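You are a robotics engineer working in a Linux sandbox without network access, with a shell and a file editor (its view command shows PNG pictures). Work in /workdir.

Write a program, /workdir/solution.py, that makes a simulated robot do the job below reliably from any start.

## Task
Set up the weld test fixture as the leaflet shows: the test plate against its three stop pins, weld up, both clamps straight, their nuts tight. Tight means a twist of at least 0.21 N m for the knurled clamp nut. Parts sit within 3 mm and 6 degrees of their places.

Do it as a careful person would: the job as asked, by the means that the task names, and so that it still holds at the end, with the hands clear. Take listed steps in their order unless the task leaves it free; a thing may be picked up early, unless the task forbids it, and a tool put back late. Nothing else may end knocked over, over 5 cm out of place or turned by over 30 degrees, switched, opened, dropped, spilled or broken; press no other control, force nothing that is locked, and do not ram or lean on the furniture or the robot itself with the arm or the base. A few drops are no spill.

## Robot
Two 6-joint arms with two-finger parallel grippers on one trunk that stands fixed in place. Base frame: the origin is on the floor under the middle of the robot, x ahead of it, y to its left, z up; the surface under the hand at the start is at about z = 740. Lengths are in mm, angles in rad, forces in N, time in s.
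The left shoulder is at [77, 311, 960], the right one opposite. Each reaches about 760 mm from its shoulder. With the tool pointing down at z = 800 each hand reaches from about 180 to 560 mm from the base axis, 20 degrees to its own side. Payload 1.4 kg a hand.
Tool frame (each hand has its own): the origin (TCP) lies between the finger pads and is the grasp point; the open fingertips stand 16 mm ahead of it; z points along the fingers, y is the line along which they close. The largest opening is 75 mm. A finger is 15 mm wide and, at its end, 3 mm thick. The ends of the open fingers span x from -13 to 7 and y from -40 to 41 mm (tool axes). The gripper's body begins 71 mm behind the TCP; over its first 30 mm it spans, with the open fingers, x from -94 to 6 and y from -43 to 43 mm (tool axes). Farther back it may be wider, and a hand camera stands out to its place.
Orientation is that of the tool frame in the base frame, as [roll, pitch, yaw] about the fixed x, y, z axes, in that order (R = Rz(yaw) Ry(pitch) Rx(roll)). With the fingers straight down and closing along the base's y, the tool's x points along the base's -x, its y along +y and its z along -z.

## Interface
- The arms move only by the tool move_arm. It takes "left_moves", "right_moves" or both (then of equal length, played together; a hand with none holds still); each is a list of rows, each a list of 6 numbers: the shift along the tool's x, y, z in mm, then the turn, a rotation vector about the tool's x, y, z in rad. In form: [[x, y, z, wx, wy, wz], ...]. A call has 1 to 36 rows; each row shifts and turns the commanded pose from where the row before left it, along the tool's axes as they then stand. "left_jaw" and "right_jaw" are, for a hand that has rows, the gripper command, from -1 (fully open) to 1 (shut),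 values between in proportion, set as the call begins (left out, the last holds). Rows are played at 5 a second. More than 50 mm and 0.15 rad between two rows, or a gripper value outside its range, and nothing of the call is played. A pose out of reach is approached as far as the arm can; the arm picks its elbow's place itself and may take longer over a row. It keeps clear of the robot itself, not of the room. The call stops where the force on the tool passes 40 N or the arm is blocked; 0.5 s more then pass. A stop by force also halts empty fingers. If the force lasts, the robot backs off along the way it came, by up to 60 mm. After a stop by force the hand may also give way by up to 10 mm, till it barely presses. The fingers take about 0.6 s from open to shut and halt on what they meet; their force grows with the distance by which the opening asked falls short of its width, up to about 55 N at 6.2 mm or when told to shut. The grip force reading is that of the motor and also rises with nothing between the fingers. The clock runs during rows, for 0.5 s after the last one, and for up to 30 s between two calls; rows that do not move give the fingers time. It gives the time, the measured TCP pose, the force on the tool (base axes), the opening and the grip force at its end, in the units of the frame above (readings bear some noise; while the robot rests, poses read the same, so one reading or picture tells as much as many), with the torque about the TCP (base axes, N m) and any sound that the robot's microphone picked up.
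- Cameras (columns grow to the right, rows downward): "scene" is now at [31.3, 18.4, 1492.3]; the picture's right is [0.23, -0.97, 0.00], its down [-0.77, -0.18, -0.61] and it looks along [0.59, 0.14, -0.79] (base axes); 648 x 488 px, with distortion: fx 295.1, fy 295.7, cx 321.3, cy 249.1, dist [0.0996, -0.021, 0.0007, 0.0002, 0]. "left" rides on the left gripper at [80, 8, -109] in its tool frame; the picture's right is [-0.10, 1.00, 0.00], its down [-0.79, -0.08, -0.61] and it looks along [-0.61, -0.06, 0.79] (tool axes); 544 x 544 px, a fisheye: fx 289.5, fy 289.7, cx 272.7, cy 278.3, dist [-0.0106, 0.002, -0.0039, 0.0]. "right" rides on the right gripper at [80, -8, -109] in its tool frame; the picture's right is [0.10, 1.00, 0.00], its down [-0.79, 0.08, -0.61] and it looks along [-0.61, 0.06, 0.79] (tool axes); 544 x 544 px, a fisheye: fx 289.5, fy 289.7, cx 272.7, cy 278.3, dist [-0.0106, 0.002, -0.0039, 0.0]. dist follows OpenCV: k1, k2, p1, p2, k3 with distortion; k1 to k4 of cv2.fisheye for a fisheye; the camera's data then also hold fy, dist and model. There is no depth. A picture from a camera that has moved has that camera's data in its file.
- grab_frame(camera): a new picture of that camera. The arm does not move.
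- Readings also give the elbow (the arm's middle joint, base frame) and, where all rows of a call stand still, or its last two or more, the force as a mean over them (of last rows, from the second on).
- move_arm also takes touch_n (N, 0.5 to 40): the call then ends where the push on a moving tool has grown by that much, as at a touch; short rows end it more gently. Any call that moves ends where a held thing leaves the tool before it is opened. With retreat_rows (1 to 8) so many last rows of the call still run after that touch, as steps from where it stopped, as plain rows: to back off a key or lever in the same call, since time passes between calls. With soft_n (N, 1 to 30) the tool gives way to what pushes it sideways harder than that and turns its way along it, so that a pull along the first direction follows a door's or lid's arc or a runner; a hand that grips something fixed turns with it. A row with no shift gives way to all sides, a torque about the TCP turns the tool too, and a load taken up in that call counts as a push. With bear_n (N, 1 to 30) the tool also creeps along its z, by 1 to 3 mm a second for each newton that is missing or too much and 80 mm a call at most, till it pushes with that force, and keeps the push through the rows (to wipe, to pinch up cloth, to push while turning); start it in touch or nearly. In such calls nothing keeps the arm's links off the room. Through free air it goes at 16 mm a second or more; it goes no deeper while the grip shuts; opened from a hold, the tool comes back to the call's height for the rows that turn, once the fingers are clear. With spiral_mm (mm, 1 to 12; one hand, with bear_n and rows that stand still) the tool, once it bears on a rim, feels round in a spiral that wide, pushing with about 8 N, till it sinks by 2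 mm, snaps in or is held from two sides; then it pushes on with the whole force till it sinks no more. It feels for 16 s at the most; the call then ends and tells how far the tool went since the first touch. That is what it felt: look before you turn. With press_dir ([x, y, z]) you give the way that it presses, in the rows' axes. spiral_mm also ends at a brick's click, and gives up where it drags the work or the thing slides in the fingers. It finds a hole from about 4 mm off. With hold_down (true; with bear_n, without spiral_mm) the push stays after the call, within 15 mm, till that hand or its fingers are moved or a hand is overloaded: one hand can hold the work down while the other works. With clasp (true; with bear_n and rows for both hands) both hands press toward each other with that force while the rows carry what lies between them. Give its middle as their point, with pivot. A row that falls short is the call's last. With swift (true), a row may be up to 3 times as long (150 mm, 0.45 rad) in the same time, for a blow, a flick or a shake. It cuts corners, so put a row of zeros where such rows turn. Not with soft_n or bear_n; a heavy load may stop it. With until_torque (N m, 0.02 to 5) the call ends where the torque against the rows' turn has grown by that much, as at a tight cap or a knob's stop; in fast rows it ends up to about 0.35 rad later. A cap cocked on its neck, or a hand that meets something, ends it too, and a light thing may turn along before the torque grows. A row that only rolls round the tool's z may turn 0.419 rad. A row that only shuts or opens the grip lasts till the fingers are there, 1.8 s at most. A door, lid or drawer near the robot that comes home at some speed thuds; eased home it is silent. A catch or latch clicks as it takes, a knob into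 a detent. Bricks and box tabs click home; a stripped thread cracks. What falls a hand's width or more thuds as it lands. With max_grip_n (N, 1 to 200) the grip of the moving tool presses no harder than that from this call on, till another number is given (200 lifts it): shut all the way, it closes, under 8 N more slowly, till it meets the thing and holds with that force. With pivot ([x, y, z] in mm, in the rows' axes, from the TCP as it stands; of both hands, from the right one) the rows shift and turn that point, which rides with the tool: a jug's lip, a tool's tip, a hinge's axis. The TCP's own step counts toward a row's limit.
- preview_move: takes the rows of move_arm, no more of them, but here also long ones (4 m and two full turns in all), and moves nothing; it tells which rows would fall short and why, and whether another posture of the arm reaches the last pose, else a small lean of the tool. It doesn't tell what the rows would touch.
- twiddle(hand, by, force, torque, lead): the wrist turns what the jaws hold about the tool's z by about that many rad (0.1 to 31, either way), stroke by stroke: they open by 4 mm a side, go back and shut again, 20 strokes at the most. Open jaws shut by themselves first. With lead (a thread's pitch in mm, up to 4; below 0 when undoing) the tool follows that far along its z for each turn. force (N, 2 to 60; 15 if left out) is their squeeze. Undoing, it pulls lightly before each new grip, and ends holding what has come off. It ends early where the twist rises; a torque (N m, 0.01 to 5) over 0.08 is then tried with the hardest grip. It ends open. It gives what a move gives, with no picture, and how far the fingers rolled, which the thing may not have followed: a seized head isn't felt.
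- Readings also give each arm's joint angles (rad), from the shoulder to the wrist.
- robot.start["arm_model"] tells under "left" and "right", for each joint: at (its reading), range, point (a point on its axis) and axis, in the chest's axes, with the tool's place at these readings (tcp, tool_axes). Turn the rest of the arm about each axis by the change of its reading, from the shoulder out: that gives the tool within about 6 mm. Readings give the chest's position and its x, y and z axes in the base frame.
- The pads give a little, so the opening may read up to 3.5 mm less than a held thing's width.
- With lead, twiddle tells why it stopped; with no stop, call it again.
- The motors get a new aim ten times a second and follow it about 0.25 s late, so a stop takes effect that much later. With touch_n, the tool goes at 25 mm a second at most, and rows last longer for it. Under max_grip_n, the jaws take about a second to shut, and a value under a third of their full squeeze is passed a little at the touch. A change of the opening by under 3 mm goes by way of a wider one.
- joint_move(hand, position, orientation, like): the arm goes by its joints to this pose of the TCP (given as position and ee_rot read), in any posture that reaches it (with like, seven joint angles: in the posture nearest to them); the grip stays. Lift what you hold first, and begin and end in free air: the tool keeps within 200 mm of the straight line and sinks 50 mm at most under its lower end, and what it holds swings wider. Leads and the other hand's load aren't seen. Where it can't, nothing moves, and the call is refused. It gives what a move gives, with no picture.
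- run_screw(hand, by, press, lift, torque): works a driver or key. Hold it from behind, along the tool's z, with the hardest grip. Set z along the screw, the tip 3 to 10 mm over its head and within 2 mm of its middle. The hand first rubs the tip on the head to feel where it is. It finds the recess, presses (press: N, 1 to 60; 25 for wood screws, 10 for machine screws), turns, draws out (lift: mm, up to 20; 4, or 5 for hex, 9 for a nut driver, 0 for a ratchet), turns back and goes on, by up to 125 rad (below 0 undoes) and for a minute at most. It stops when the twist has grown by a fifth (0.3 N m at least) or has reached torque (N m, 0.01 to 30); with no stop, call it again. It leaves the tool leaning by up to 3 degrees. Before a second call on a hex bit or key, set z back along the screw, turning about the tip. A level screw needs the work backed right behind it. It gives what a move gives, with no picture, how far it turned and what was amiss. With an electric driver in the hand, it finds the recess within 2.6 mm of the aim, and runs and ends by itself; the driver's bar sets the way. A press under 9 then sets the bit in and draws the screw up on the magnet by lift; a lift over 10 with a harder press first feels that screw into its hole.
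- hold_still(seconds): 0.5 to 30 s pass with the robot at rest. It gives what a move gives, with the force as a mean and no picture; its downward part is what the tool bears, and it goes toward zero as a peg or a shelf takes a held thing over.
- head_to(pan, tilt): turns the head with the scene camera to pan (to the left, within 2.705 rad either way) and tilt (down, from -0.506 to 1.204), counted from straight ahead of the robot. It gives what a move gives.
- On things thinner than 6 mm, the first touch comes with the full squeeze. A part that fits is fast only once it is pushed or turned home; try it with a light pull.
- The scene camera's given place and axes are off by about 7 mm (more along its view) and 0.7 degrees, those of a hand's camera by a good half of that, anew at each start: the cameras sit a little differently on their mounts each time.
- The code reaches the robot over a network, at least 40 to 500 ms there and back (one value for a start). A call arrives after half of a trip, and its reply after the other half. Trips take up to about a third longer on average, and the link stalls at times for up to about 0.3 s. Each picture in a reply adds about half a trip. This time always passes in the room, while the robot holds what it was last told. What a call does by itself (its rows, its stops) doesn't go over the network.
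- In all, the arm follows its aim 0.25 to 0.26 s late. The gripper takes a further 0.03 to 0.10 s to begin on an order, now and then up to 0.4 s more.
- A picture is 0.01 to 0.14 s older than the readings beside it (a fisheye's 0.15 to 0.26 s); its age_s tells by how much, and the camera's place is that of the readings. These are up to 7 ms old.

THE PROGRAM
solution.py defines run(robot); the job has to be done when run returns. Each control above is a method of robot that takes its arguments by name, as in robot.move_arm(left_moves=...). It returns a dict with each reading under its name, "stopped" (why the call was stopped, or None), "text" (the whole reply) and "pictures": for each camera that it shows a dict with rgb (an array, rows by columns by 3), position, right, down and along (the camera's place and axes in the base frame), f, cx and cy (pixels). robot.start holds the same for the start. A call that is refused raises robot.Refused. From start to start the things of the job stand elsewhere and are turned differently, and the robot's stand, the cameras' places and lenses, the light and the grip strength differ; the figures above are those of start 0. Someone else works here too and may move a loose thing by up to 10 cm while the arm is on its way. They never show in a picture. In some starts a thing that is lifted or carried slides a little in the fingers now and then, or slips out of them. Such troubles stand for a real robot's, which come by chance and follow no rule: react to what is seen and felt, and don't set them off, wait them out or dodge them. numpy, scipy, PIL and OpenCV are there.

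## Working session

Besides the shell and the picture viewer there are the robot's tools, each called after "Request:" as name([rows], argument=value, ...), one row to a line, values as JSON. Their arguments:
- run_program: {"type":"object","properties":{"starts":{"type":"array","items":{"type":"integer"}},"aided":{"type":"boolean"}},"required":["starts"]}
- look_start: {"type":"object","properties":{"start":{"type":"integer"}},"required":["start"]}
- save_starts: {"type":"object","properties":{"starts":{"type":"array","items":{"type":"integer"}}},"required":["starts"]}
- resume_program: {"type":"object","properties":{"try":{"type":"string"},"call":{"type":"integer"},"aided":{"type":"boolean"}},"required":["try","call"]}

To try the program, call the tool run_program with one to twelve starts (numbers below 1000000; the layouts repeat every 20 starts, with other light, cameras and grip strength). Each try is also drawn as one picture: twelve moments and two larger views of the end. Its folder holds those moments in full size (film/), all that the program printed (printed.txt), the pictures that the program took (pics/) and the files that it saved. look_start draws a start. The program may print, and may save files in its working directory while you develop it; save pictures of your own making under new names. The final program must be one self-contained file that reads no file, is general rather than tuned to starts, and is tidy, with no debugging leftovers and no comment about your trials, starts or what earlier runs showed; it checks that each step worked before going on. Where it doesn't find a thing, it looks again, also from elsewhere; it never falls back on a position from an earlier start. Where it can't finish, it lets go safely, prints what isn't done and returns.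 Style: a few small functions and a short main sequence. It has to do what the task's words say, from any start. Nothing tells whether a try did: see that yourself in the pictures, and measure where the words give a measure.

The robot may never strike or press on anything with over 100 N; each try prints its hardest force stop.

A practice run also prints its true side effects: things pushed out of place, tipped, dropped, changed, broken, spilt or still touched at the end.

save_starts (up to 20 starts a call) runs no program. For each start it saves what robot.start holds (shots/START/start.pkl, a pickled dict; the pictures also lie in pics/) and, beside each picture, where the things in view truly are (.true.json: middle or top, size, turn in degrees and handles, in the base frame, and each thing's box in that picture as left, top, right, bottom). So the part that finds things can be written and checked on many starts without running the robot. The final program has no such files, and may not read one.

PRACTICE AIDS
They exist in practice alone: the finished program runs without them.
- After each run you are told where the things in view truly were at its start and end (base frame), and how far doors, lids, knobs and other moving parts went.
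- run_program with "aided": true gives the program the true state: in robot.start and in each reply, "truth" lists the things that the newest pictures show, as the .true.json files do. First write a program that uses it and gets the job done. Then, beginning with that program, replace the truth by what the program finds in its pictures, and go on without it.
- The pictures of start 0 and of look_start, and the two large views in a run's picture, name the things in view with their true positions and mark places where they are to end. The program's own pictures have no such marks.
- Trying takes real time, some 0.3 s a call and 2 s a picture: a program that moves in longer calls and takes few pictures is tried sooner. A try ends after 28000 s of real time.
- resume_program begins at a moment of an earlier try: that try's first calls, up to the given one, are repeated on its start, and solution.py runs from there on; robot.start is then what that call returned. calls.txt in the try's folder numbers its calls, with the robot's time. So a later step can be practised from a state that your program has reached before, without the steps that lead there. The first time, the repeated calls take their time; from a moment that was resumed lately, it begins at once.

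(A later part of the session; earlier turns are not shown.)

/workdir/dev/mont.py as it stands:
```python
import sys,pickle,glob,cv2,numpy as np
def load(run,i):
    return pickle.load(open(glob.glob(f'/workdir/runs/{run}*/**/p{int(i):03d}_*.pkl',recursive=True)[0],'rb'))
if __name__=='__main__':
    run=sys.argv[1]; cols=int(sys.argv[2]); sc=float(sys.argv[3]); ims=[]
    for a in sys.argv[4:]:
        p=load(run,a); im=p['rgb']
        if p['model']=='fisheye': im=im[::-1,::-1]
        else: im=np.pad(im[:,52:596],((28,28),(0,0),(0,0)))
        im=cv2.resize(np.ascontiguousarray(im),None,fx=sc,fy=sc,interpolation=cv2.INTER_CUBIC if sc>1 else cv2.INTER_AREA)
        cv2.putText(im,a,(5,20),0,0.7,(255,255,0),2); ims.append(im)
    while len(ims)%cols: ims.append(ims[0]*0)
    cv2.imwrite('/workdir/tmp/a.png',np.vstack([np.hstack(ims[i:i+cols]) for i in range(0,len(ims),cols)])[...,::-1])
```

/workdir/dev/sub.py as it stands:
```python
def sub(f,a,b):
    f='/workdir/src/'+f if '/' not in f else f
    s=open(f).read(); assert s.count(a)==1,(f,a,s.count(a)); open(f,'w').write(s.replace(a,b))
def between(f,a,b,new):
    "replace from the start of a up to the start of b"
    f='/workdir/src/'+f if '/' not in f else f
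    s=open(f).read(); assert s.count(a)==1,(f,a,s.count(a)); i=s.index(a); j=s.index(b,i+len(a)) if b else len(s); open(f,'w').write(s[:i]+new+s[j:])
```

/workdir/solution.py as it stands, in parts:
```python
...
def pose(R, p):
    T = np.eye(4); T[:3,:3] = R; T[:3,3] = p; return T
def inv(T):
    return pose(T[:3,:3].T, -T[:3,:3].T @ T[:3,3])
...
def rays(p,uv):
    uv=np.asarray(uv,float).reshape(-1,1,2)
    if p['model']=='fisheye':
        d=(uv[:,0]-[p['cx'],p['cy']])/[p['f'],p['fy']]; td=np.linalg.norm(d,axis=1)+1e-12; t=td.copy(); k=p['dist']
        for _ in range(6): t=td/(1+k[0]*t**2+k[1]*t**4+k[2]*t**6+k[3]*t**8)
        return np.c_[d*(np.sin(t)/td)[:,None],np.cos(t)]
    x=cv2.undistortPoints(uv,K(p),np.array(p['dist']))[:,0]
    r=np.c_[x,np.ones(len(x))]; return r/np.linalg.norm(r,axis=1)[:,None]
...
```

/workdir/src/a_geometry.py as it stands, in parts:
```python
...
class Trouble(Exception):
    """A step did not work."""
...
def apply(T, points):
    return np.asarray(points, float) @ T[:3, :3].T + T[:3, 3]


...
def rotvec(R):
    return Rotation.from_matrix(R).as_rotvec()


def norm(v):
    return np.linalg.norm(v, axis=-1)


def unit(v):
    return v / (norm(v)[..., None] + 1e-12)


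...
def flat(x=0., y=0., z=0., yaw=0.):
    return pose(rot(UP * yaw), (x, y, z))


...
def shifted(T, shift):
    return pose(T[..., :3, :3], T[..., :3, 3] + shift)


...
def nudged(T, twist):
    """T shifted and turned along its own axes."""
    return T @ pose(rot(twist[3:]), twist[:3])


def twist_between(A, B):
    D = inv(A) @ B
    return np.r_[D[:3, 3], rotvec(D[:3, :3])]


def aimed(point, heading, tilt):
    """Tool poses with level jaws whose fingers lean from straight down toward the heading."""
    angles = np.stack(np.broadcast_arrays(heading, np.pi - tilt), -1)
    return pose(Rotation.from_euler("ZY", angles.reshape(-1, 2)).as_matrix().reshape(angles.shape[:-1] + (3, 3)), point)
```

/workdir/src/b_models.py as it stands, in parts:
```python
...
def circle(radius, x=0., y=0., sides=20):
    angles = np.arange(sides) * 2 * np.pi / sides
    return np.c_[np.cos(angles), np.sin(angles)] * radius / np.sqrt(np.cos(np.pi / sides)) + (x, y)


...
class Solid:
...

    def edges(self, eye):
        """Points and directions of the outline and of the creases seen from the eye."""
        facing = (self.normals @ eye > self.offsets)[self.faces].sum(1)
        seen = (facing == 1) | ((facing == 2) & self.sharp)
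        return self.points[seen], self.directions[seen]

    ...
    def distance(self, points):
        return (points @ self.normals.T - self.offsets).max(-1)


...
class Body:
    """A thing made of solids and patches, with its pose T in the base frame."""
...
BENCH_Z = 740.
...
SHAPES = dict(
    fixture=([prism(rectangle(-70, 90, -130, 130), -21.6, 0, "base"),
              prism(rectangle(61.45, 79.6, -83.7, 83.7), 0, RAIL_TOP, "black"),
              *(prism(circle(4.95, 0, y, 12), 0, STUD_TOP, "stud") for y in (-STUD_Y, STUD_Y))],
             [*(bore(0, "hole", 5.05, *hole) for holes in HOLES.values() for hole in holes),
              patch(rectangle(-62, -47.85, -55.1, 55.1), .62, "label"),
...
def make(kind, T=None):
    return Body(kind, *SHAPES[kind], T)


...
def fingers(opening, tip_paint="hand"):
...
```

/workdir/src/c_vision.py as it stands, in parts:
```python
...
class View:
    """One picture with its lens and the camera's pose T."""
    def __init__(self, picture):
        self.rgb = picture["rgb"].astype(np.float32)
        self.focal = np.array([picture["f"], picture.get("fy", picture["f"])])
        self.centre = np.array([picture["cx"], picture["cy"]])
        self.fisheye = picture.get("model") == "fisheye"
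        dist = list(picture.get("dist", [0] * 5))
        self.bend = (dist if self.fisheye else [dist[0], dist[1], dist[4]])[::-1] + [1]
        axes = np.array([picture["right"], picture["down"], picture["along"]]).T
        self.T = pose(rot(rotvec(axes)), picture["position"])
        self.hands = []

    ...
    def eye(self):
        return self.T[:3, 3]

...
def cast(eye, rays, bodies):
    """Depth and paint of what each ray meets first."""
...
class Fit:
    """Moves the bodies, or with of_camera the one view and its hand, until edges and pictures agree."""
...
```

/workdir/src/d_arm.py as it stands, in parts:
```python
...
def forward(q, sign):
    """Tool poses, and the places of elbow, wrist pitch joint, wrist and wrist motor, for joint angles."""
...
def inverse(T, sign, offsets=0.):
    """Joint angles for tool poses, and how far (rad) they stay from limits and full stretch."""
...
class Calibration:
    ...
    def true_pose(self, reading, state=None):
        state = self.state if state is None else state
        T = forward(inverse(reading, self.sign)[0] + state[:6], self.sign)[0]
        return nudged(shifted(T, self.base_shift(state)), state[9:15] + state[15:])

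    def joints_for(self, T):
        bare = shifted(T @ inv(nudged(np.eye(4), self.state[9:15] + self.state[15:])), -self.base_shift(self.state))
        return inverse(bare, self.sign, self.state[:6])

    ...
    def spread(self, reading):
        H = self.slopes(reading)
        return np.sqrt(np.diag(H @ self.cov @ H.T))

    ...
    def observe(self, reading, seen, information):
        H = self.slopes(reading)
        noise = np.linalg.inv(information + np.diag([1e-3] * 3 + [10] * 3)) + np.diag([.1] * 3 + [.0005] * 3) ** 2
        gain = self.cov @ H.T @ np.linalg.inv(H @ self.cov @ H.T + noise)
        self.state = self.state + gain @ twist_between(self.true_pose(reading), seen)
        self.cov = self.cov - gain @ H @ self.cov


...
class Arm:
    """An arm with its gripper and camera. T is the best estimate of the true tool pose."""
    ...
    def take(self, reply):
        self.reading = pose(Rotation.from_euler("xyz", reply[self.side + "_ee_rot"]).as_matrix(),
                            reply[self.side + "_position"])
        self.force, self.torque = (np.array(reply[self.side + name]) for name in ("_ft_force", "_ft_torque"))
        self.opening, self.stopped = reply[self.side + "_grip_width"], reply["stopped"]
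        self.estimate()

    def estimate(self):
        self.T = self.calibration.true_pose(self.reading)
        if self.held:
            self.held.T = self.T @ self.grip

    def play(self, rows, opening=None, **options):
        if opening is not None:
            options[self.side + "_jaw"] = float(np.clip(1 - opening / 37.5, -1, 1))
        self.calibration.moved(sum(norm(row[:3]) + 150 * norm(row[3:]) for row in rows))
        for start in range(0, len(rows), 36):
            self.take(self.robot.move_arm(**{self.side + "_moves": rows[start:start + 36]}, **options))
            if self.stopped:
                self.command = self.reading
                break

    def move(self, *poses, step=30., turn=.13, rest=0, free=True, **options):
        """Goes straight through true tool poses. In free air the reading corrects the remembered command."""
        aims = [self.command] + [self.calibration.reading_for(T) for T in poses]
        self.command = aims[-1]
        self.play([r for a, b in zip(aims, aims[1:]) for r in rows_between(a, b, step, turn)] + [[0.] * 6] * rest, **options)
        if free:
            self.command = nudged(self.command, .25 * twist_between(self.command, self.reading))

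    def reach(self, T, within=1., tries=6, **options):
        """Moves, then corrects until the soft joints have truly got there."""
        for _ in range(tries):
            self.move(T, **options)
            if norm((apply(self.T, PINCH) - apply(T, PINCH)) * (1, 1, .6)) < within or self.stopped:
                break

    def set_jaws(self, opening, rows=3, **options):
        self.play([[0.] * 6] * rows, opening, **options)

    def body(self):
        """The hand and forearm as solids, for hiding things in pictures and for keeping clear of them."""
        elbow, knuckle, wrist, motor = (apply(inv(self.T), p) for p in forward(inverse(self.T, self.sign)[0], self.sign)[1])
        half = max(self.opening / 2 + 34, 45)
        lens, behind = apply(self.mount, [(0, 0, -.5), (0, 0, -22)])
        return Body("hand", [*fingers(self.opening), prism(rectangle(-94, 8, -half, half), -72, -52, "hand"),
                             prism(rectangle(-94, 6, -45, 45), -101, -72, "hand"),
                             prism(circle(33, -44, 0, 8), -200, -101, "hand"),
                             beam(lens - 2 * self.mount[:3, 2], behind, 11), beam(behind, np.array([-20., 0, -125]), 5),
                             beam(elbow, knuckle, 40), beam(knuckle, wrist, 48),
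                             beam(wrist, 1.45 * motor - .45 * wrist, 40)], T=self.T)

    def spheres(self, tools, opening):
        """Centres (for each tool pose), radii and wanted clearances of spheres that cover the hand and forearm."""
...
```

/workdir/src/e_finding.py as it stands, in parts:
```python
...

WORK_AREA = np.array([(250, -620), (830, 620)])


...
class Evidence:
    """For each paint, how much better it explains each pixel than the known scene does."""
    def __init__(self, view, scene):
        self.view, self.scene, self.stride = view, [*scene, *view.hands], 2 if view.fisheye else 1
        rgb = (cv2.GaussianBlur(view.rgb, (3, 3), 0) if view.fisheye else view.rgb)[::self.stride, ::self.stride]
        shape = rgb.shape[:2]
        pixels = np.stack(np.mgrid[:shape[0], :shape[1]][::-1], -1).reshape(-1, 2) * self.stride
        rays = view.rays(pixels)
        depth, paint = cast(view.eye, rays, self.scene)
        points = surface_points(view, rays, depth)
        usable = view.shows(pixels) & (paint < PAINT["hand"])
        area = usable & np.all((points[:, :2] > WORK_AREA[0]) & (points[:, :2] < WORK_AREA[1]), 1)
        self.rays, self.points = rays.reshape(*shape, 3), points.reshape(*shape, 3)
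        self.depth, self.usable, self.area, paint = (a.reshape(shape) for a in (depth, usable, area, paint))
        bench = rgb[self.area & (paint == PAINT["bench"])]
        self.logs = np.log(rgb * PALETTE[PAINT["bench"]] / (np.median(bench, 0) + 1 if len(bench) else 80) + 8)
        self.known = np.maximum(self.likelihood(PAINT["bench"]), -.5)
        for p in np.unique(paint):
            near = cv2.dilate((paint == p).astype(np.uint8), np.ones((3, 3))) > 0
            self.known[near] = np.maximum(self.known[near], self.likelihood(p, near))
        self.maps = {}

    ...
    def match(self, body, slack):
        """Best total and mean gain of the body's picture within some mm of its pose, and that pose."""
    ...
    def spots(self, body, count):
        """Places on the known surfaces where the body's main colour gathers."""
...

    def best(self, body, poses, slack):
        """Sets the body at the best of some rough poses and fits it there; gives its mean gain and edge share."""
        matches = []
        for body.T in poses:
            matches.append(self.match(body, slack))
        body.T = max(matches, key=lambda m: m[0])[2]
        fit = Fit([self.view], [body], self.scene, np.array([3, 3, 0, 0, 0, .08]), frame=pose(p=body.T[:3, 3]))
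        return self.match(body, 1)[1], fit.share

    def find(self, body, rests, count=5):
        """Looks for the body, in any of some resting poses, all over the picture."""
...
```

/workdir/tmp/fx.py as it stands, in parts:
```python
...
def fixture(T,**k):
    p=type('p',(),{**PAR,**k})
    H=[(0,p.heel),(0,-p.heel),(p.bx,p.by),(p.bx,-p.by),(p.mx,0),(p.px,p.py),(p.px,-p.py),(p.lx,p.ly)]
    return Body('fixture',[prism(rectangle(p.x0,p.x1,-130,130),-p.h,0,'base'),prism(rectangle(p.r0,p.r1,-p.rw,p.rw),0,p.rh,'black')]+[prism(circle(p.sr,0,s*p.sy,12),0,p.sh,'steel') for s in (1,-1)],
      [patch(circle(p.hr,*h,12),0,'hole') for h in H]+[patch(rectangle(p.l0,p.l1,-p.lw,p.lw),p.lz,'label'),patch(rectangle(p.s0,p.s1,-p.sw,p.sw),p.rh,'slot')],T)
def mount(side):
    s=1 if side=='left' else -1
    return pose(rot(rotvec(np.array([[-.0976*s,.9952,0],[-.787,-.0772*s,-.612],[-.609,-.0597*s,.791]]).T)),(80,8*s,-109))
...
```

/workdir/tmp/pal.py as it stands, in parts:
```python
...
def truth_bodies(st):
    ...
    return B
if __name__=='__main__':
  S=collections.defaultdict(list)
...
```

```bash
cd /workdir && cat > src/f_cell.py <<'E'
# ---------------------------------------------------------------- seeing and moving in the work cell

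def line(A, B, step=12., turn=.1):
    """Poses along the straight way from A to B."""
    twist = twist_between(A, B)
    n = int(max(norm(twist[:3]) / step, norm(twist[3:]) / turn)) + 1
    return np.array([nudged(A, twist * s) for s in np.linspace(0, 1, n + 1)])


def raised(T, height):
    return shifted(T, UP * height)


class Cell:
    """The robot and what it knows of the things on the bench."""

    def __init__(self, robot):
        self.robot = robot
        self.arms = self.left, self.right = Arm(robot, "left"), Arm(robot, "right")
        self.left.other, self.right.other = self.right, self.left
        self.fixture = make("fixture")
        self.things = [make("trunk", np.eye(4))]

    def without(self, *bodies):
        return [b for b in self.things if b not in bodies]

    def scene_picture(self, pan=0.):
        self.robot.head_to(pan=pan, tilt=.95)
        view = View(self.robot.grab_frame(camera="scene")["pictures"]["scene"])
        if self.fixture in self.things:
            self.anchor(view, np.array([12, 12, 3, .002, .002, .012]), self.fixture.T)
        view.hands = [arm.body() for arm in self.arms]
        return view

    def picture(self, arm):
        view = View(self.robot.grab_frame(camera=arm.side)["pictures"][arm.side])
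        arm.reading = view.T @ inv(arm.given_mount)
        return arm.carry(view)

    def anchor(self, view, spread, frame=None):
        """Corrects the view's pose by the fixture, if that shows well."""
        before = view.T
        fit = Fit([view], [self.fixture], self.things, spread, of_camera=True, frame=frame)
        if fit.share > .5 and fit.count > 40:
            return fit
        view.T = before
        return None

    def look(self, arm):
        """A hand picture; where it shows the fixture, it also calibrates the arm."""
        view = self.picture(arm)
        fit = self.anchor(view, 1.3 * arm.calibration.spread(arm.reading))
        #D was = arm.T
        if fit:
            arm.calibration.observe(arm.reading, view.T @ inv(arm.mount), fit.information)
        view.anchored = bool(fit)
        #D arm.estimate(); note("  look", arm.side, bool(fit) and "%.2f/%d" % (fit.share, fit.count), tw(was, arm.T))
        return arm.carry(view)

    def clearance(self, arm, tools, opening, things, load=None):
        """For each tool pose, the room in mm between the hand (with the load's points) and the things or bench."""
        centres, radii, wanted = arm.spheres(tools, opening)
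        radii = radii + wanted
        if load is not None:
            centres = np.concatenate([centres, load @ tools[:, :3, :3].transpose(0, 2, 1) + tools[:, None, :3, 3]], 1)
            radii = np.r_[radii, np.zeros(len(load))]
        room = np.minimum(centres[..., 2] - BENCH_Z - radii, 40)
        radii = np.broadcast_to(radii, room.shape)
        for body in things:
            local = apply(inv(body.T), centres)
            for solid in body.solids:
                near = norm(local - solid.middle) < solid.radius + radii + room
                room[near] = np.minimum(room[near], solid.distance(local[near]) - radii[near] - 12 * (body.kind == "hand"))
        return room.min(1)

    def route(self, arm, goal, height):
        """Up to a height, across by the joints, and down to the goal."""
        start = arm.calibration.true_pose(arm.command)
        tops = [raised(T, max(height - T[2, 3], 0)) for T in (start, goal)]
        joints = inverse(np.array(tops), arm.sign)[0]
        across = forward(np.linspace(*joints, int(np.abs(joints[1] - joints[0]).max() / .03) + 2), arm.sign)[0]
        return np.concatenate([line(start, tops[0]), across, line(tops[1], goal)])

    def travel(self, arm, goal, opening=None):
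        """Moves through free air by the lowest way that keeps clear of everything."""
        things, best = self.without(arm.held) + [arm.other.body()], (-np.inf, None)
        for height in (0, 820, 850, 880, 920, 970, 1030):
            path = self.route(arm, goal, height)
            room = self.clearance(arm, path, max(opening or 0, arm.opening), things, arm.load())
            gone = np.r_[0, np.cumsum(norm(np.diff(path[:, :2, 3], axis=0)))]
            wanted = np.minimum(np.minimum(room[0] + .3 * gone, room[-1] + .3 * (gone[-1] - gone)) - 2, 15)
            spare = arm.calibration.joints_for(path)[1]
            merit = min((room - wanted).min(), 100 * (spare.min() - min(spare[0], spare[-1], 0) + .05))
            best = max(best, (merit, path), key=lambda b: b[0])
            if merit >= 0:
                break
        #D note("  travel", arm.side, goal[:3, 3], "height", height, "merit %.1f" % best[0])
        if best[0] < -14:
            raise Trouble(f"no free way for the {arm.side} arm")
        arm.follow(best[1], opening=opening)
        if arm.stopped:
            raise Trouble(f"the {arm.side} arm was stopped on its way")

    def park(self, arm):
        goal = aimed((260, 460 * arm.sign, 990), 0, 0)
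        if norm(arm.T[:3, 3] - goal[:3, 3]) > 40:
            self.travel(arm, goal)

    def calibrate(self, arm):
        """Learns where the camera sits by the fingers, and where the arm is by the fixture."""
        views, side = [], arm.sign
        for place, heading, tilt in (((-200, 220, 170), -45, 10), ((-90, 150, 130), -45, 30), ((-130, 50, 130), -10, 35),
                                     ((-40, 170, 130), -60, 50), ((-230, 120, 120), -30, 20), ((-150, 300, 130), -60, 15)):
            self.travel(arm, aimed(apply(self.fixture.T, np.multiply(place, (1, side, 1))), side * heading * DEG, tilt * DEG), 75)
            views.append(self.look(arm))
        if sum(view.anchored for view in views) < 3:
            raise Trouble(f"the {arm.side} camera does not find the fixture")

    def find_mount(self, arm):
        """Fits the open fingers to the hand's own pictures of the bare bench."""
        views = []
        for y in (440, 360):
            self.travel(arm, aimed((330, y * arm.sign, 920), 0, -15 * DEG), 75)
            views.append(self.picture(arm))
            views[-1].T, views[-1].hands = arm.given_mount, []
        model = Body("fingers", fingers(arm.opening, "black"), T=np.eye(4))
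        fit = Fit(views, [model], [], np.array([5, 5, 5, .007, .007, .007]), frame=arm.given_mount)
        #D note("mount", arm.side, "%.2f" % fit.share, fit.change * U6)
        if fit.share < .4:
            raise Trouble(f"the {arm.side} camera does not find its fingers")
        arm.mount = inv(model.T) @ arm.given_mount


E
python3 - <<'E'
import sys; sys.path.insert(0,'/workdir/dev')
from sub import *
sub('d_arm.py','''    def play(self, rows''','''    def carry(self, view):
        """Sets a view of this hand's camera where the arm now holds it."""
        self.estimate()
        view.T, view.hands = self.T @ self.mount, [self.body(), self.other.body()]
        return view

    def load(self):
        return apply(self.grip, self.held.outline()) if self.held else None

    def play(self, rows''')
sub('d_arm.py','''    def reach(self''','''    def follow(self, path, **options):
        """Goes along closely spaced poses, skipping those that a row can span."""
        kept = [path[0]]
        for here, ahead in zip(path[1:], path[2:]):
            twist = twist_between(kept[-1], ahead)
            if norm(twist[:3]) > 25 or norm(twist[3:]) > .12:
                kept.append(here)
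        self.move(*kept[1:], path[-1], rest=1, **options)

    def reach(self''')
sub('b_models.py','''    def edges(self, eye):
        local''','''    def outline(self):
        return np.vstack([s.points[::len(s.points) // 25 + 1] for s in self.solids])

    def edges(self, eye):
        local''')
sub('c_vision.py','self.hands = []','self.hands, self.anchored = [], False')
E
cat > dev/head.py <<'E'
# ---- development harness
import pickle as _pickle, time as _time, os as _os, traceback as _tb
np.set_printoptions(suppress=True, precision=1, linewidth=200)
U6 = np.array([1, 1, 1, 57.3, 57.3, 57.3])
_D = dict(n=0, log=None, cell=None)
def note(*a):
    if _D['log'] is None: _D['log'] = open(_D.get('logname', 'log.txt'), 'w')
    print(_D['n'], *a, file=_D['log'], flush=True)
def tw(A, B):
    "world shift and turn (deg) from A to B"
    return np.r_[B[:3, 3] - A[:3, 3], rotvec(B[:3, :3] @ A[:3, :3].T) * 57.3]
def fitted(fit, views, bodies, of_camera): pass
class _Rec:
    def __init__(s, robot):
        s.r, s.start, s.Refused, s.f = robot, robot.start, robot.Refused, open('replies.pkl', 'wb')
        s.dump('start', {}, robot.start)
    def dump(s, name, k, reply):
        if isinstance(reply, dict):
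            reply = dict(reply, pictures={c: dict(p, rgb=None) for c, p in reply.get('pictures', {}).items()})
        _pickle.dump((name, k, reply), s.f); s.f.flush()
    def __getattr__(s, name):
        def call(**k):
            _D['n'] += 1
            try: reply = getattr(s.r, name)(**k)
            except s.Refused as e:
                s.dump(name, k, str(e)); note('REFUSED', name, e); raise
            s.dump(name, k, reply)
            if reply.get('stopped'): note('STOPPED', reply['stopped'])
            for l in reply.get('text', '').split('\n'):
                if 'sound' in l.lower() or 'heard' in l.lower(): note('SOUND', l)
            return reply
        return call
class _P(_pickle.Pickler):
    def persistent_id(s, o):
        if type(o).__name__ in ('_Rec', 'Replay'): return ('robot',)
        if isinstance(o, type) and globals().get(o.__name__) is o and o.__name__ != 'Rotation': return ('class', o.__name__)
        if isinstance(o, Solid): return ('solid',)
def checkpoint(cell, tag, **extra):
    note('CHECKPOINT', tag)
    if not _D.get('replay'):
        with open('cp%04d.pkl' % _D['n'], 'wb') as f: _P(f).dump((cell, extra))
def restore(robot, data):
    import io, base64
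    class U(_pickle.Unpickler):
        def persistent_load(s, k): return robot if k[0] == 'robot' else globals()[k[1]] if k[0] == 'class' else None
    cell, extra = U(io.BytesIO(base64.b64decode(data))).load()
    for b in cell.things: b.solids, b.patches = map(list, SHAPES[b.kind])
    return cell, extra
E
cat > build.py <<'E'
"""build.py final | dev [extra.py] [resume RUNDIR CALL]"""
import sys,glob,re,base64
src=''.join(open(f).read() for f in sorted(glob.glob('/workdir/src/*.py')))
a=sys.argv[1:]
def build(a):
    if a[0]=='final': return re.sub(r'^ *#D .*\n','',src,flags=re.M)
    s=re.sub(r'^( *)#D ',r'\1',src,flags=re.M)+'\n\n'+open('/workdir/dev/head.py').read()+'\nRESUME=None\n'
    if 'resume' in a:
        i=a.index('resume'); d=glob.glob(f'/workdir/runs/{a[i+1]}*')[0]
        s+=f'RESUME={base64.b64encode(open(f"{d}/cp{int(a[i+2]):04d}.pkl","rb").read())!r}\n_D["n"]=_D["n0"]={int(a[i+2])}\n'
    for f in a:
        if f.endswith('.py'): s+='\n'+open(f).read()
    return s+'''
_run=run
def run(robot):
    try: _run(_Rec(robot))
    except Exception: note(_tb.format_exc()); print('CRASH', _tb.format_exc()[-300:])
'''
if __name__=='__main__': open('/workdir/solution.py','w').write(build(a))
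E
```

```text
(no output)
```

```bash
cd /workdir && python3 - <<'E'
import sys; sys.path.insert(0,'/workdir/dev')
from sub import *
sub('f_cell.py','return room.min(1)\n','return room\n')
sub('f_cell.py','"""For each tool pose, the room in mm between the hand (with the load\'s points) and the things or bench."""','"""For each tool pose, the room in mm between each bit of the hand or its load and the things or bench."""')
sub('f_cell.py','things, arm.load())\n','things, arm.load()).min(1)\n')
sub('f_cell.py','''        if best[0] < -14:
''','''        if best[0] < 0 and self.clearance(arm, best[1], 75, [arm.other.body()]).min() < 0 and make_way:
            self.park(arm.other)
            return self.travel(arm, goal, opening, make_way=False)
        if best[0] < -14:
''')
sub('f_cell.py','def travel(self, arm, goal, opening=None):','def travel(self, arm, goal, opening=None, make_way=True):')
sub('f_cell.py','''> 40:
            self.travel(arm, goal)''','''> 40:
            self.travel(arm, goal, make_way=False)''')
sub('d_arm.py','''    def body(self):
        """The hand and forearm as solids, for hiding things in pictures and for keeping clear of them."""
        elbow, knuckle, wrist, motor = (apply(inv(self.T), p) for p in forward(inverse(self.T, self.sign)[0], self.sign)[1])''','''    def body(self, T=None):
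        """The hand and forearm as solids, for hiding things in pictures and for keeping clear of them."""
        T = self.T if T is None else T
        elbow, knuckle, wrist, motor = (apply(inv(T), p) for p in forward(inverse(T, self.sign)[0], self.sign)[1])''')
sub('d_arm.py','40)], T=self.T)','40)], T=T)')
between('e_finding.py','    def best(self',None,'''    def find(self, body, rests):
        """Looks for the body, in any of some resting poses, all over the picture; gives the best quality and pose."""
        rough, results, before = [], [(0., None)], body.T
        for spot in self.spots(body, 10):
            matches = []
            for rest in rests:
                middle, ray = apply(rest, body.solids[0].middle), unit(spot - self.view.eye)
                body.T = shifted(rest, spot + (ray * middle[2] / ray[2] - middle) * (1, 1, 0))
                matches.append(self.match(body, 4 + .3 * body.solids[0].radius))
            rough.append(max(matches, key=lambda m: m[0]))
        for _, _, body.T in sorted(rough, key=lambda m: -m[1])[:4]:
            fit = Fit([self.view], [body], self.scene, np.array([3, 3, 0, 0, 0, .08]), frame=pose(p=body.T[:3, 3]))
            if fit.count > 4 and in_work_area(body.T[:3, 3]):
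                results.append((self.match(body, 1)[1] * fit.share, body.T))
        body.T = before
        #D note("  find", body.kind, [("%.2f" % q, T[:2, 3].round()) for q, T in results[1:]])
        return max(results, key=lambda r: r[0])


''')
sub('e_finding.py','''WORK_AREA = np.array([(250, -620), (830, 620)])
''','''def in_work_area(points):
    return (np.abs(points[..., 0] - 530) < 290) & (np.abs(points[..., 1]) < 600)
''')
sub('e_finding.py','np.all((points[:, :2] > WORK_AREA[0]) & (points[:, :2] < WORK_AREA[1]), 1)','in_work_area(points)')
E
cat > src/g_survey.py <<'E'
# ---------------------------------------------------------------- the survey

def spun(rest, span, step=10):
    return [flat(yaw=a * DEG) @ rest for a in range(-span // 2, span // 2, step)]


RESTS = dict(fixture=spun(flat(z=BLOCK), 80), shield=spun(flat(z=8), 180), rack=spun(flat(z=BLOCK), 180),
             plate=spun(flat(), 180), clamp=spun(flat(), 360), nut=[flat()], washer=[flat()])
QUALITY = dict(fixture=.25, plate=.3, clamp=.3, washer=.1)


def overviews(cell):
    """Pictures of the bench from the head, then from the hands."""
    for arm in cell.arms:
        cell.park(arm)
    yield cell.scene_picture()
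    for pan in (-.3, .3):
        yield cell.scene_picture(pan)
    for arm in cell.arms[::-1] if cell.calibrated else ():
        for x, y in ((430, 380), (560, 330), (520, 180), (400, 120)):
            cell.travel(arm, aimed((x, y * arm.sign, 900), -25 * DEG * arm.sign, (x - 450) / 10 * DEG), 75)
            yield cell.look(arm)
        cell.park(arm)


def search_view(cell, view, body):
    quality, T = Evidence(view, cell.without(body)).find(body, RESTS[body.kind])
    if quality < QUALITY.get(body.kind, .15):
        return False
    body.T, cell.things = T, cell.without(body) + [body]
    if body.kind == "shield":
        cell.things.append(make("stand", raised(T, 14)))
    if body.kind == "rack":
        evidence = Evidence(view, cell.things)
        for hole in RACK_HOLES:
            cell.things.append(max((make(kind, T @ flat(*hole)) for kind in PEGS), key=lambda b: evidence.match(b, 2)[1]))
    return True


def locate(cell, bodies):
    for view in overviews(cell):
        bodies = [body for body in bodies if not search_view(cell, view, body)]
        if not bodies:
            return
    raise Trouble("not found: " + ", ".join(body.kind for body in bodies))


def survey(cell):
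    locate(cell, [cell.fixture, make("shield"), make("rack")])
    for arm in cell.arms:
        cell.find_mount(arm)
        cell.calibrate(arm)
        cell.park(arm)
    cell.calibrated = True
    locate(cell, [make(kind) for kind in ("plate", "clamp", "clamp", "nut", "nut", "washer", "washer")])


E
cat > src/h_handling.py <<'E'
# ---------------------------------------------------------------- picking and guiding parts

TILTS, HEADINGS = np.arange(-42, 76, 3) * DEG, np.arange(-125, 126, 5) * DEG
WIDTH = dict(button=18., pin=14., post=18., plate=50., clamp=22., washer=22.3, nut=32., shield=3.)
GRIP_HEIGHT = dict(button=4.5, pin=8., post=8., plate=4., clamp=4., washer=3., nut=8.)
ROUND = (*PEGS, "washer", "nut")


def pinching(point, heading, tilt):
    return aimed(point, heading, tilt) @ pose(p=-PINCH)


def stance_costs(cell, arm, point, opening, things):
    """How awkward each tilt (rows) and heading (columns) is for pinching at a point."""
    tools = pinching(point, HEADINGS, TILTS[:, None]).reshape(-1, 4, 4)
    spare = np.minimum(*(arm.calibration.joints_for(raised(tools, h))[1] for h in (0, 50)))
    cost, reached = np.full(len(tools), np.inf), spare > -.1
    if reached.any():
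        room = cell.clearance(arm, tools[reached], opening, things)
        cost[reached] = ((np.maximum(.2 - spare[reached], 0) / .15) ** 2 + np.maximum(-room.min(1), 0) ** 2
                         + .2 * np.exp(-np.maximum(room, 0) / 3).sum(1))
    return cost.reshape(len(TILTS), -1) + (TILTS[:, None] - .5) ** 2


def watch(cell, worker, tool, part):
    """Brings the other hand's camera to where it sees the part from the side while the worker is at the tool pose."""
    helper, points = worker.other, apply(part.T, part.outline())
    target, hands = points.mean(0), [worker.body(raised(tool, h)) for h in (0, 60)]
    things = cell.without(worker.held)
    own_sight = unit(target - apply(tool, worker.mount[:3, 3]))

    def worth(T):
        eye = apply(T, helper.mount[:3, 3])
        seen = cast(eye, unit(points - eye), things + hands[:1] + [helper.body(T)])[0] > norm(points - eye) - 1
        return seen.mean() * min(norm(np.cross(own_sight, unit(target - eye))), .85) / norm(target - eye)

    bearing, dip, distance, turn, tilt = np.array(list(itertools.product(
        np.arange(30, 101, 14) * -helper.sign * DEG, (.5, .75), (230, 290, 360), (0, .4 * helper.sign), (1.15, 1.35)))).T
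    tools = aimed(target - aimed((0, 0, 0), bearing, np.pi / 2 - dip)[:, :3, 2] * distance[:, None], bearing + turn, tilt - dip)
    tools = np.concatenate([[helper.T], tools @ pose(p=-helper.mount[:3, 3])])
    fine = (helper.calibration.joints_for(tools)[1] > .03) & (cell.clearance(helper, tools, 75, things + hands).min(1) > 15)
    if fine.any():
        best = max(np.flatnonzero(fine), key=lambda i: worth(tools[i]) * (1.25 if i == 0 else 1))
        #D note("  watch", best, fine.sum(), "%.2f" % (worth(tools[best]) * 250), np.c_[bearing / DEG, dip / DEG, distance, turn, tilt][best - 1])
        if best:
            cell.travel(helper, tools[best], 75, make_way=False)


def refit(cell, views, part, spread):
    """Fits a resting part to pictures; it keeps its pose where that fails."""
    before = part.T
    turn = 0 if part.kind in ROUND else spread / 60
    fit = Fit(views, [part], cell.things, np.array([spread, spread, 1.2, 0, 0, turn]), frame=pose(p=part.T[:3, 3]))
    #D note("  refit", part.kind, "%.2f/%d" % (fit.share, fit.count), fit.change * U6)
    if fit.share < .5:
        part.T = before
    return fit.share >= .5


def measure(cell, arm, spread=2.):
    """Fits the held part to pictures from both hands."""
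    views, part = [cell.look(arm.other), cell.look(arm)], arm.held
    turn = spread / 40
    fit = Fit(views, [part], cell.things, np.array([spread, spread, spread, turn, turn, 0 if part.kind in ROUND else turn]))
    #D note("  measure", part.kind, "%.2f/%d" % (fit.share, fit.count), fit.change * U6, "sd", (np.sqrt(np.diag(np.linalg.inv(fit.information[:5, :5] + 1e-3 * np.eye(5)))) * U6[:5]).round(2).tolist())
    if fit.share > .45:
        arm.grip = inv(arm.T) @ part.T
    arm.estimate()
    return fit.share > .45


def pick(cell, arm, part, heading, tilt):
    width, views = WIDTH[part.kind], []

    def grasp():
        return pinching(part.T[:3, 3] + UP * GRIP_HEIGHT[part.kind], heading, tilt)

    for height, spread in ((65, 6), (part.solids[0].corners[:, 2].max() + 4, 2)):
        cell.travel(arm, raised(grasp(), height), width + 16)
        views.append(cell.look(arm))
        if not refit(cell, views, part, spread):
            raise Trouble(f"the {part.kind} is not where it was")
    arm.reach(raised(grasp(), 3), step=10)
    arm.reach(grasp(), .8, 3)
    #D note("  at grasp", tw(grasp(), arm.T), arm.force); cell.picture(arm)
    arm.set_jaws(0)
    #D note("  closed", tw(grasp(), arm.T), arm.force, arm.opening)
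    if not width - 4.5 < arm.opening < width + 2:
        raise Trouble(f"the {part.kind} was not gripped")
    if part.kind in ROUND:
        part.T = flat(*part.T[:3, 3], heading)
    arm.held, arm.grip = part, inv(arm.T) @ part.T
    arm.move(raised(arm.T, 16), step=4, free=False)
    #D note("  lifted", tw(grasp(), arm.T), arm.force, arm.opening)
    arm.move(raised(arm.T, 25))


E
cat > src/i_steps.py <<'E'
def set_peg(cell, kind, hole):
    arm = cell.left
    part = next(b for b in cell.things if b.kind == kind and b not in cell.placed)
    seat = apply(cell.fixture.T, (*hole, 0))
    lift, things = UP * GRIP_HEIGHT[kind], cell.without(part)
    take, put = (stance_costs(cell, arm, p + lift, WIDTH[kind] + gap, things) for p, gap in ((part.T[:3, 3], 16), (seat, 6)))
    row = np.argmin(take.min(1) + put.min(1))
    tilt, heading = TILTS[row], HEADINGS[put[row].argmin()]
    #D note("PEG", kind, hole, "tilt %.0f pick %.0f put %.0f cost %.1f %.1f" % (tilt / DEG, HEADINGS[take[row].argmin()] / DEG, heading / DEG, take[row].min(), put[row].min()))
    pick(cell, arm, part, HEADINGS[take[row].argmin()], tilt)
    goal = flat(*seat, heading)
    hover = raised(goal, SHANK + 4)
    watch(cell, arm, hover @ inv(arm.grip), make(kind, hover))
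    cell.travel(arm, raised(hover, 12) @ inv(arm.grip))
    for _ in range(2):
        measure(cell, arm)
        for _ in range(4):
            arm.move(hover @ inv(arm.grip), rest=1)
            #D note("  hover", tw(hover, part.T), arm.force)
            if norm(part.T[:2, 3] - seat[:2]) < .5:
                break
    measure(cell, arm)
    #D note("  hover", tw(hover, part.T), arm.force)
    free = arm.force[2]
    arm.move(raised(goal, 7) @ inv(arm.grip), step=3, free=False)
    #D note("  down", tw(goal, part.T), arm.force)
    if part.T[2, 3] - seat[2] > 9:
        measure(cell, arm)
        #D note("  blocked", tw(goal, part.T))
        arm.play([[0.] * 6] * 3, bear_n=8, spiral_mm=3, press_dir=(-arm.T[2, :3]).tolist())
        arm.command = arm.reading
        #D note("  spiral", tw(goal, part.T), arm.force)
    arm.move(raised(goal, -3) @ inv(arm.grip), step=3, free=False)
    #D note("  home", tw(goal, part.T), arm.force)
    arm.set_jaws(WIDTH[kind] + 6)
    arm.held, part.T = None, goal
    arm.move(raised(arm.T, 35), step=8)
    refit(cell, [cell.look(arm.other), cell.look(arm)], part, 2)
    cell.placed.append(part)
    #D checkpoint(cell, kind)


def run(robot):
    cell = Cell(robot)
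    survey(cell)
    #D checkpoint(cell, "survey")
    for kind, holes in HOLES.items():
        for hole in holes:
            set_peg(cell, kind, hole)
E
python3 - <<'E'
import sys; sys.path.insert(0,'/workdir/dev')
from sub import *
sub('f_cell.py','''        self.things = [make("trunk", np.eye(4))]
''','''        self.things, self.placed, self.calibrated = [make("trunk", np.eye(4))], [], False
''')
E
cat > dev/replay.py <<'E'
"""Replays a run offline.  replay.py RUN [cur] [from to] : draws the fits between those calls into tmp/a.png"""
import sys,glob,pickle,cv2,numpy as np,os
sys.path.insert(0,'/workdir')
def records(d):
    R=[]
    with open(d+'/replies.pkl','rb') as f:
        while True:
            try: R.append(pickle.load(f))
            except EOFError: return R
class End(BaseException): pass
class Replay:
    class Refused(Exception): pass
    def __init__(s,d,g,stop=1e9):
        s.R=records(d); s.d=d; s.i=0; s.g=g; s.stop=stop; s.start=s.R[0][2]
        s.pics=sorted(glob.glob(d+'/pics/*.png'),key=lambda p:int(os.path.basename(p).split('_')[0]))
        for c,p in s.start['pictures'].items(): p['rgb']=s.pic(c)
    def pic(s,c):
        p=next(p for p in s.pics if p.endswith(c+'.png')); s.pics.remove(p); return cv2.imread(p)[...,::-1].copy()
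    def __getattr__(s,name):
        def call(**k):
            s.i+=1; s.g['_D']['n']+=1
            if s.i>=len(s.R) or s.g['_D']['n']>s.stop: raise End
            n,k0,r=s.R[s.i]
            if n!=name or set(k)!=set(k0): print('DIVERGED at',s.g['_D']['n'],name,n); raise End
            if isinstance(r,str): raise s.Refused(r)
            for c,p in r['pictures'].items(): p['rgb']=s.pic(c)
            return r
        return call
def rundir(r): return glob.glob(f'/workdir/runs/{r}')[0] if glob.glob(f'/workdir/runs/{r}') else glob.glob(f'/workdir/runs/{r}*')[0]
def replay(run,stop=1e9,hook=None,source=None):
    d=rundir(run); g={'__name__':'sol'}; exec(source or open(d+'/solution.py').read(),g)
    g['_D'].update(replay=True,logname='/workdir/tmp/replay.log')
    if hook: hook(g)
    try: g['_run'](Replay(d,g,stop))
    except End as e:
        tb=e.__traceback__; g['frames']={}
        while tb: g['frames'][tb.tb_frame.f_code.co_name]=tb.tb_frame.f_locals; tb=tb.tb_next
    return g
def draw(view,e,agree,size=400):
    lo,hi=e.pixels.min(0),e.pixels.max(0); c=(lo+hi)/2; w=max((hi-lo).max()*1.3,70); sc=size/w
    M=np.array([[sc,0,size/2-c[0]*sc],[0,sc,size/2-c[1]*sc]]); im=cv2.warpAffine((view.rgb.clip(0)/255)**.75*255,M,(size,size),flags=cv2.INTER_CUBIC).clip(0,255).astype(np.uint8)
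    for p,a in zip(e.pixels,agree): cv2.circle(im,tuple(np.round((M@np.r_[p,1])*16).astype(int)),18,(0,255,0) if a else (255,0,0),-1,cv2.LINE_AA,4)
    return np.ascontiguousarray(im[::-1,::-1] if view.fisheye else im)
def sheet(ims,cols=4):
    while len(ims)%cols: ims.append(ims[0]*0)
    cv2.imwrite('/workdir/tmp/a.png',np.vstack([np.hstack(ims[i:i+cols]) for i in range(0,len(ims),cols)])[...,::-1])
if __name__=='__main__':
    a=sys.argv[2:]; lo,hi=int(a[0]),int(a[1]); ims=[]
    def hook(g):
        def fitted(fit,views,bodies,cam):
            if g['_D']['n']>=lo and (cam==('cam' in a) or 'all' in a) and hasattr(fit,'sets'):
                k=0
                for e in fit.sets:
                    if len(e.pixels): im=draw(e.view,e,fit.agree[k:k+len(e.pixels)]); cv2.putText(im,'%d %.2f'%(g['_D']['n'],fit.share),(5,20),0,.6,(255,255,0),2); ims.append(im)
                    k+=len(e.pixels)
        g['fitted']=fitted
    replay(sys.argv[1],hi,hook); sheet(ims[:16])
E
cat > dev/fake.py <<'E'
"""A kinematic stand-in robot that renders the models; only for catching code errors before a real try."""
import sys,pickle,json,copy,time
sys.path.insert(0,'/workdir'); import build
st=int(sys.argv[1]); exec(build.build(['dev']+sys.argv[2:])); _D.update(replay=True,logname='/workdir/tmp/fake.log')
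src=open('/workdir/tmp/pal.py').read(); exec(src[src.index('KIND='):src.index("if __name__")])
FX={0:(611,43),2:(560,-10),9:(620,-10),13:(602,52)}
class Fake:
    class Refused(Exception): pass
    def __init__(s):
        s.start=pickle.load(open(f'/workdir/shots/{st}/start.pkl','rb')); s.A={k:Arm(s,k) for k in ('left','right')}; s.B=truth_bodies(st)+[make('fixture',flat(*FX[st],762))]
    def reply(s):
        r=dict(stopped=None,text='',pictures={},time=0)
        for k,a in s.A.items(): r.update({k+'_position':a.T[:3,3].tolist(),k+'_ee_rot':Rotation.from_matrix(a.T[:3,:3]).as_euler('xyz'),k+'_ft_force':[0,0,0.],k+'_ft_torque':[0,0,0.],k+'_grip_width':a.opening})
        return r
    def head_to(s,**k): return s.reply()
    def move_arm(s,**k):
        for side,a in s.A.items():
            if side+'_jaw' in k:
                w=(1-k[side+'_jaw'])*37.5; a.held=None; a.opening=w
                for b in s.B:
                    if b.kind in WIDTH and WIDTH[b.kind]>w and b.solids[0].distance(apply(inv(b.T)@a.T,PINCH))<0: a.held=b; a.grip=inv(a.T)@b.T; a.opening=WIDTH[b.kind]
            for r in k.get(side+'_moves',[]):
                assert norm(r[:3])<=50 and norm(r[3:])<=.15; a.T=nudged(a.T,np.array(r))
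            if a.held: a.held.T=a.T@a.grip
        return s.reply()
    def grab_frame(s,camera):
        p=dict(s.start['pictures'][camera]); v=View(p)
        if camera!='scene':
            v.T=s.A[camera].T@s.A[camera].mount; p.update(position=v.T[:3,3],right=v.T[:3,0],down=v.T[:3,1],along=v.T[:3,2])
        h,w=v.rgb.shape[:2]; px=np.stack(np.mgrid[:h,:w][::-1],-1).reshape(-1,2); H=[a.body() for a in s.A.values()]
        for b in H: b.kind='h'
        p['rgb']=cv2.GaussianBlur(PALETTE[cast(v.eye,v.rays(px),s.B+H)[1]].reshape(h,w,3),(0,0),.7).astype(np.uint8)
        return dict(pictures={camera:p})
_run(Fake())
E
timeout 200 python3 dev/fake.py 0; cut -c1-200 tmp/fake.log | head -90
```

```text
0   find fixture [('0.44', array([611.,  43.])), ('0.03', array([611., 131.])), ('-0.01', array([544., 210.]))]
0   find shield [('0.39', array([ 702., -241.])), ('0.08', array([ 712., -202.])), ('-0.11', array([485., 229.]))]
0   find rack [('0.23', array([483., 240.])), ('0.04', array([463., 200.])), ('-0.03', array([747., 282.]))]
0   travel left [330. 440. 920.] height 0 merit 11.4
0   travel left [330. 360. 920.] height 0 merit 11.4
0 mount left 0.88 [-0.2 -0.2  0.1 -0.1  0.1 -0. ]
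0   travel left [410.7 262.9 932. ] height 0 merit 14.0
0   look left 0.96/174 [-0.7 -0.3  0.4  0.  -0.1  0.2]
0   travel left [520.7 193.  892. ] height 0 merit 25.0
0   look left 0.97/314 [ 0.3  0.2 -0.4 -0.  -0.  -0. ]
0   travel left [480.8  93.  892. ] height 0 merit 25.0
0   look left 0.95/356 [-0.   0.2 -0.1  0.  -0.  -0. ]
0   travel left [570.7 213.1 892. ] height 0 merit 25.0
0   look left 0.97/322 [ 0.  -0.1  0.  -0.   0.   0. ]
0   travel left [380.8 162.9 882. ] height 0 merit 25.0
0   look left 0.98/196 [-0.2 -0.  -0.2  0.  -0.1  0. ]
0   travel left [460.6 343.  892. ] height 0 merit 25.0
0   look left 0.97/125 [ 0.   0.1  0.1 -0.  -0.   0. ]
0   travel left [260. 460. 990.] height 0 merit 13.9
0   travel right [ 330. -440.  920.] height 0 merit 11.4
0   travel right [ 330. -360.  920.] height 0 merit 11.4
0 mount right 0.87 [-0.4  0.   0.1  0.   0.1 -0. ]
0   travel right [ 411.  -177.1  932. ] height 0 merit 14.0
0   look right 0.96/164 [-0.4 -0.   0.2 -0.   0.   0.1]
0   travel right [ 521. -107.  892.] height 0 merit 25.0
0   look right 0.96/307 [ 0.3 -0.  -0.1  0.   0.   0. ]
0   travel right [480.9  -7.  892. ] height 0 merit 25.0
0   look right 0.95/355 [ 0.   0.1 -0.   0.  -0.1  0. ]
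0   travel right [ 571.  -126.9  892. ] height 0 merit 25.0
0   look right 0.95/312 [ 0.1 -0.1  0.1 -0.   0.   0. ]
0   travel right [380.9 -77.1 882. ] height 0 merit 25.0
0   look right 0.98/195 [-0.2  0.2 -0.2 -0.  -0.1 -0. ]
0   travel right [ 461.1 -257.   892. ] height 0 merit 25.0
0   look right 0.98/111 [ 0.  -0.   0.1  0.   0.  -0. ]
0   travel right [ 260. -460.  990.] height 0 merit 14.2
0   find plate [('0.72', array([721., 296.])), ('0.03', array([749., 260.])), ('0.01', array([694., 334.]))]
0   find clamp [('0.64', array([ 623., -182.])), ('0.64', array([ 492., -178.])), ('0.66', array([ 492., -178.])), ('0.16', array([ 622., -167.]))]
0   find clamp [('0.64', array([ 623., -182.])), ('0.16', array([ 622., -167.])), ('0.09', array([ 624., -209.]))]
0   find nut [('0.42', array([ 443., -269.])), ('0.42', array([ 597., -297.])), ('0.42', array([ 443., -269.])), ('0.43', array([ 443., -269.]))]
0   find nut [('0.42', array([ 597., -297.])), ('0.42', array([ 597., -297.])), ('0.42', array([ 597., -297.])), ('0.41', array([ 597., -297.]))]
0   find washer [('0.24', array([ 527., -284.])), ('0.26', array([ 429., -148.])), ('0.26', array([ 429., -148.])), ('0.24', array([ 527., -284.]))]
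0   find washer [('0.24', array([ 527., -284.])), ('0.24', array([ 527., -284.])), ('-0.23', array([450., 232.])), ('0.01', array([490., 174.]))]
0 CHECKPOINT survey
0 PEG button (-9, -40) tilt 42 pick -95 put -65 cost 0.6 0.5
0   travel left [451.4 238.1 845.2] height 0 merit 13.9
0   look left 0.94/266 [-0.   0.1 -0.4 -0.1 -0.1 -0. ]
0   refit button 0.95/40 [-0.1 -0.4 -0.4 -0.  -0.  -0. ]
0   travel left [451.3 237.7 797.9] height 0 merit 2.0
0   look left 0.92/214 [-0.   0.1  0.1 -0.   0.  -0. ]
0   refit button 0.96/79 [ 0.   0.4  0.3  0.   0.  -0. ]
0   at grasp [ 0. -0.  0.  0.  0.  0.] [0. 0. 0.]
0   closed [ 0. -0.  0.  0.  0.  0.] [0. 0. 0.] 18.0
0   lifted [ 0. -0.  0.  0.  0.  0.] [0. 0. 0.] 18.0
0   watch 78 31 0.51 [ 72.   28.6 290.    0.    1.4]
0   travel right [ 557.1 -107.   905.1] height 0 merit 14.2
0   travel left [599.5   8.2 808.3] height 880 merit 2.0
0   look right 0.97/278 [ 0.1 -0.1  0.1 -0.  -0.   0. ]
0   look left 0.98/341 [-0.1 -0.  -0.1  0.   0.1 -0. ]
0   measure button 0.97/48 [ 0.5 -0.1 -0.1  0.2 -0.2 -0. ] sd [0.16, 0.07, 0.07, 0.42, 0.4]
0   hover [ 0. -0.  0. -0. -0.  0.] [0. 0. 0.]
0   look right 0.97/253 [-0. -0. -0.  0.  0. -0.]
0   look left 0.98/318 [-0. -0.  0.  0.  0.  0.]
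0   measure button 0.98/49 [ 0.1 -0.  -0.  -0.1 -0.  -0. ] sd [0.17, 0.07, 0.07, 0.42, 0.37]
0   hover [ 0. -0.  0. -0. -0.  0.] [0. 0. 0.]
0   look right 0.97/253 [-0. -0. -0.  0.  0. -0.]
0   look left 0.98/317 [-0.  0.  0. -0.  0. -0.]
0   measure button 0.98/49 [-0.1 -0.   0.  -0.   0.  -0. ] sd [0.18, 0.08, 0.07, 0.43, 0.38]
0   hover [-0.1  0.1  0.   0.   0.  -0. ] [0. 0. 0.]
0   down [ 0. -0.  7.  0. -0.  0.] [0. 0. 0.]
0   home [ 0. -0. -3.  0. -0.  0.] [0. 0. 0.]
0   look right 0.97/273 [ 0.  0.  0. -0.  0.  0.]
0   look left 0.99/364 [-0. -0. -0.  0.  0. -0.]
0   refit button 0.97/50 [-0.   0.1 -3.   0.   0.  -0. ]
0 CHECKPOINT button
0 PEG button (12, 0) tilt 36 pick 25 put -15 cost 0.5 0.5
0   travel left [465.6 268.5 845.8] height 880 merit 5.6
0   look left 0.98/205 [-0.   0.2  0.2  0.  -0.  -0. ]
0   refit button 1.00/42 [-0.7 -0.1 -0.1 -0.  -0.  -0. ]
0   travel left [464.9 268.4 798.7] height 0 merit 2.0
0   look left 0.89/182 [ 0.4 -0.1 -0.1 -0.   0.   0. ]
0   refit button 0.98/82 [ 0.  -0.2  0.1 -0.   0.   0. ]
0   at grasp [-0.  0. -0. -0. -0. -0.] [0. 0. 0.]
0   closed [-0.  0. -0. -0. -0. -0.] [0. 0. 0.] 18.0
0   lifted [-0.  0. -0. -0. -0. -0.] [0. 0. 0.] 18.0
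0   watch 0 16 0.32 [100.   43.  360.   -0.4   1.4]
0   travel left [618.8  44.2 808.8] height 880 merit 2.0
0   look right 0.96/301 [ 0.  0.  0. -0. -0. -0.]
0   look left 0.98/481 [ 0.1  0.1 -0.1  0.   0.  -0. ]
0   measure button 1.00/40 [ 0.1 -0.1 -0.  -0.1  0.  -0. ] sd [0.18, 0.09, 0.1, 0.49, 0.42]
0   hover [-0. -0.  0. -0. -0.  0.] [0. 0. 0.]
```

```bash
cd /workdir && grep PEG tmp/fake.log; python3 build.py dev
```

```text
0 PEG button (-9, -40) tilt 42 pick -95 put -65 cost 0.6 0.5
0 PEG button (12, 0) tilt 36 pick 25 put -15 cost 0.5 0.5
0 PEG button (-9, 40) tilt 45 pick -35 put 35 cost 0.6 0.7
0 PEG pin (32.3, -26) tilt 42 pick 65 put -30 cost 0.3 0.3
0 PEG pin (32.3, 26) tilt 48 pick -85 put 20 cost 0.3 0.5
0 PEG pin (-19, 62.3) tilt 39 pick -25 put 40 cost 0.2 1.1
0 PEG post (0, -106) tilt 60 pick 60 put 10 cost 0.8 1.8
0 PEG post (0, 106) tilt 42 pick -15 put -75 cost 0.2 0.3
```

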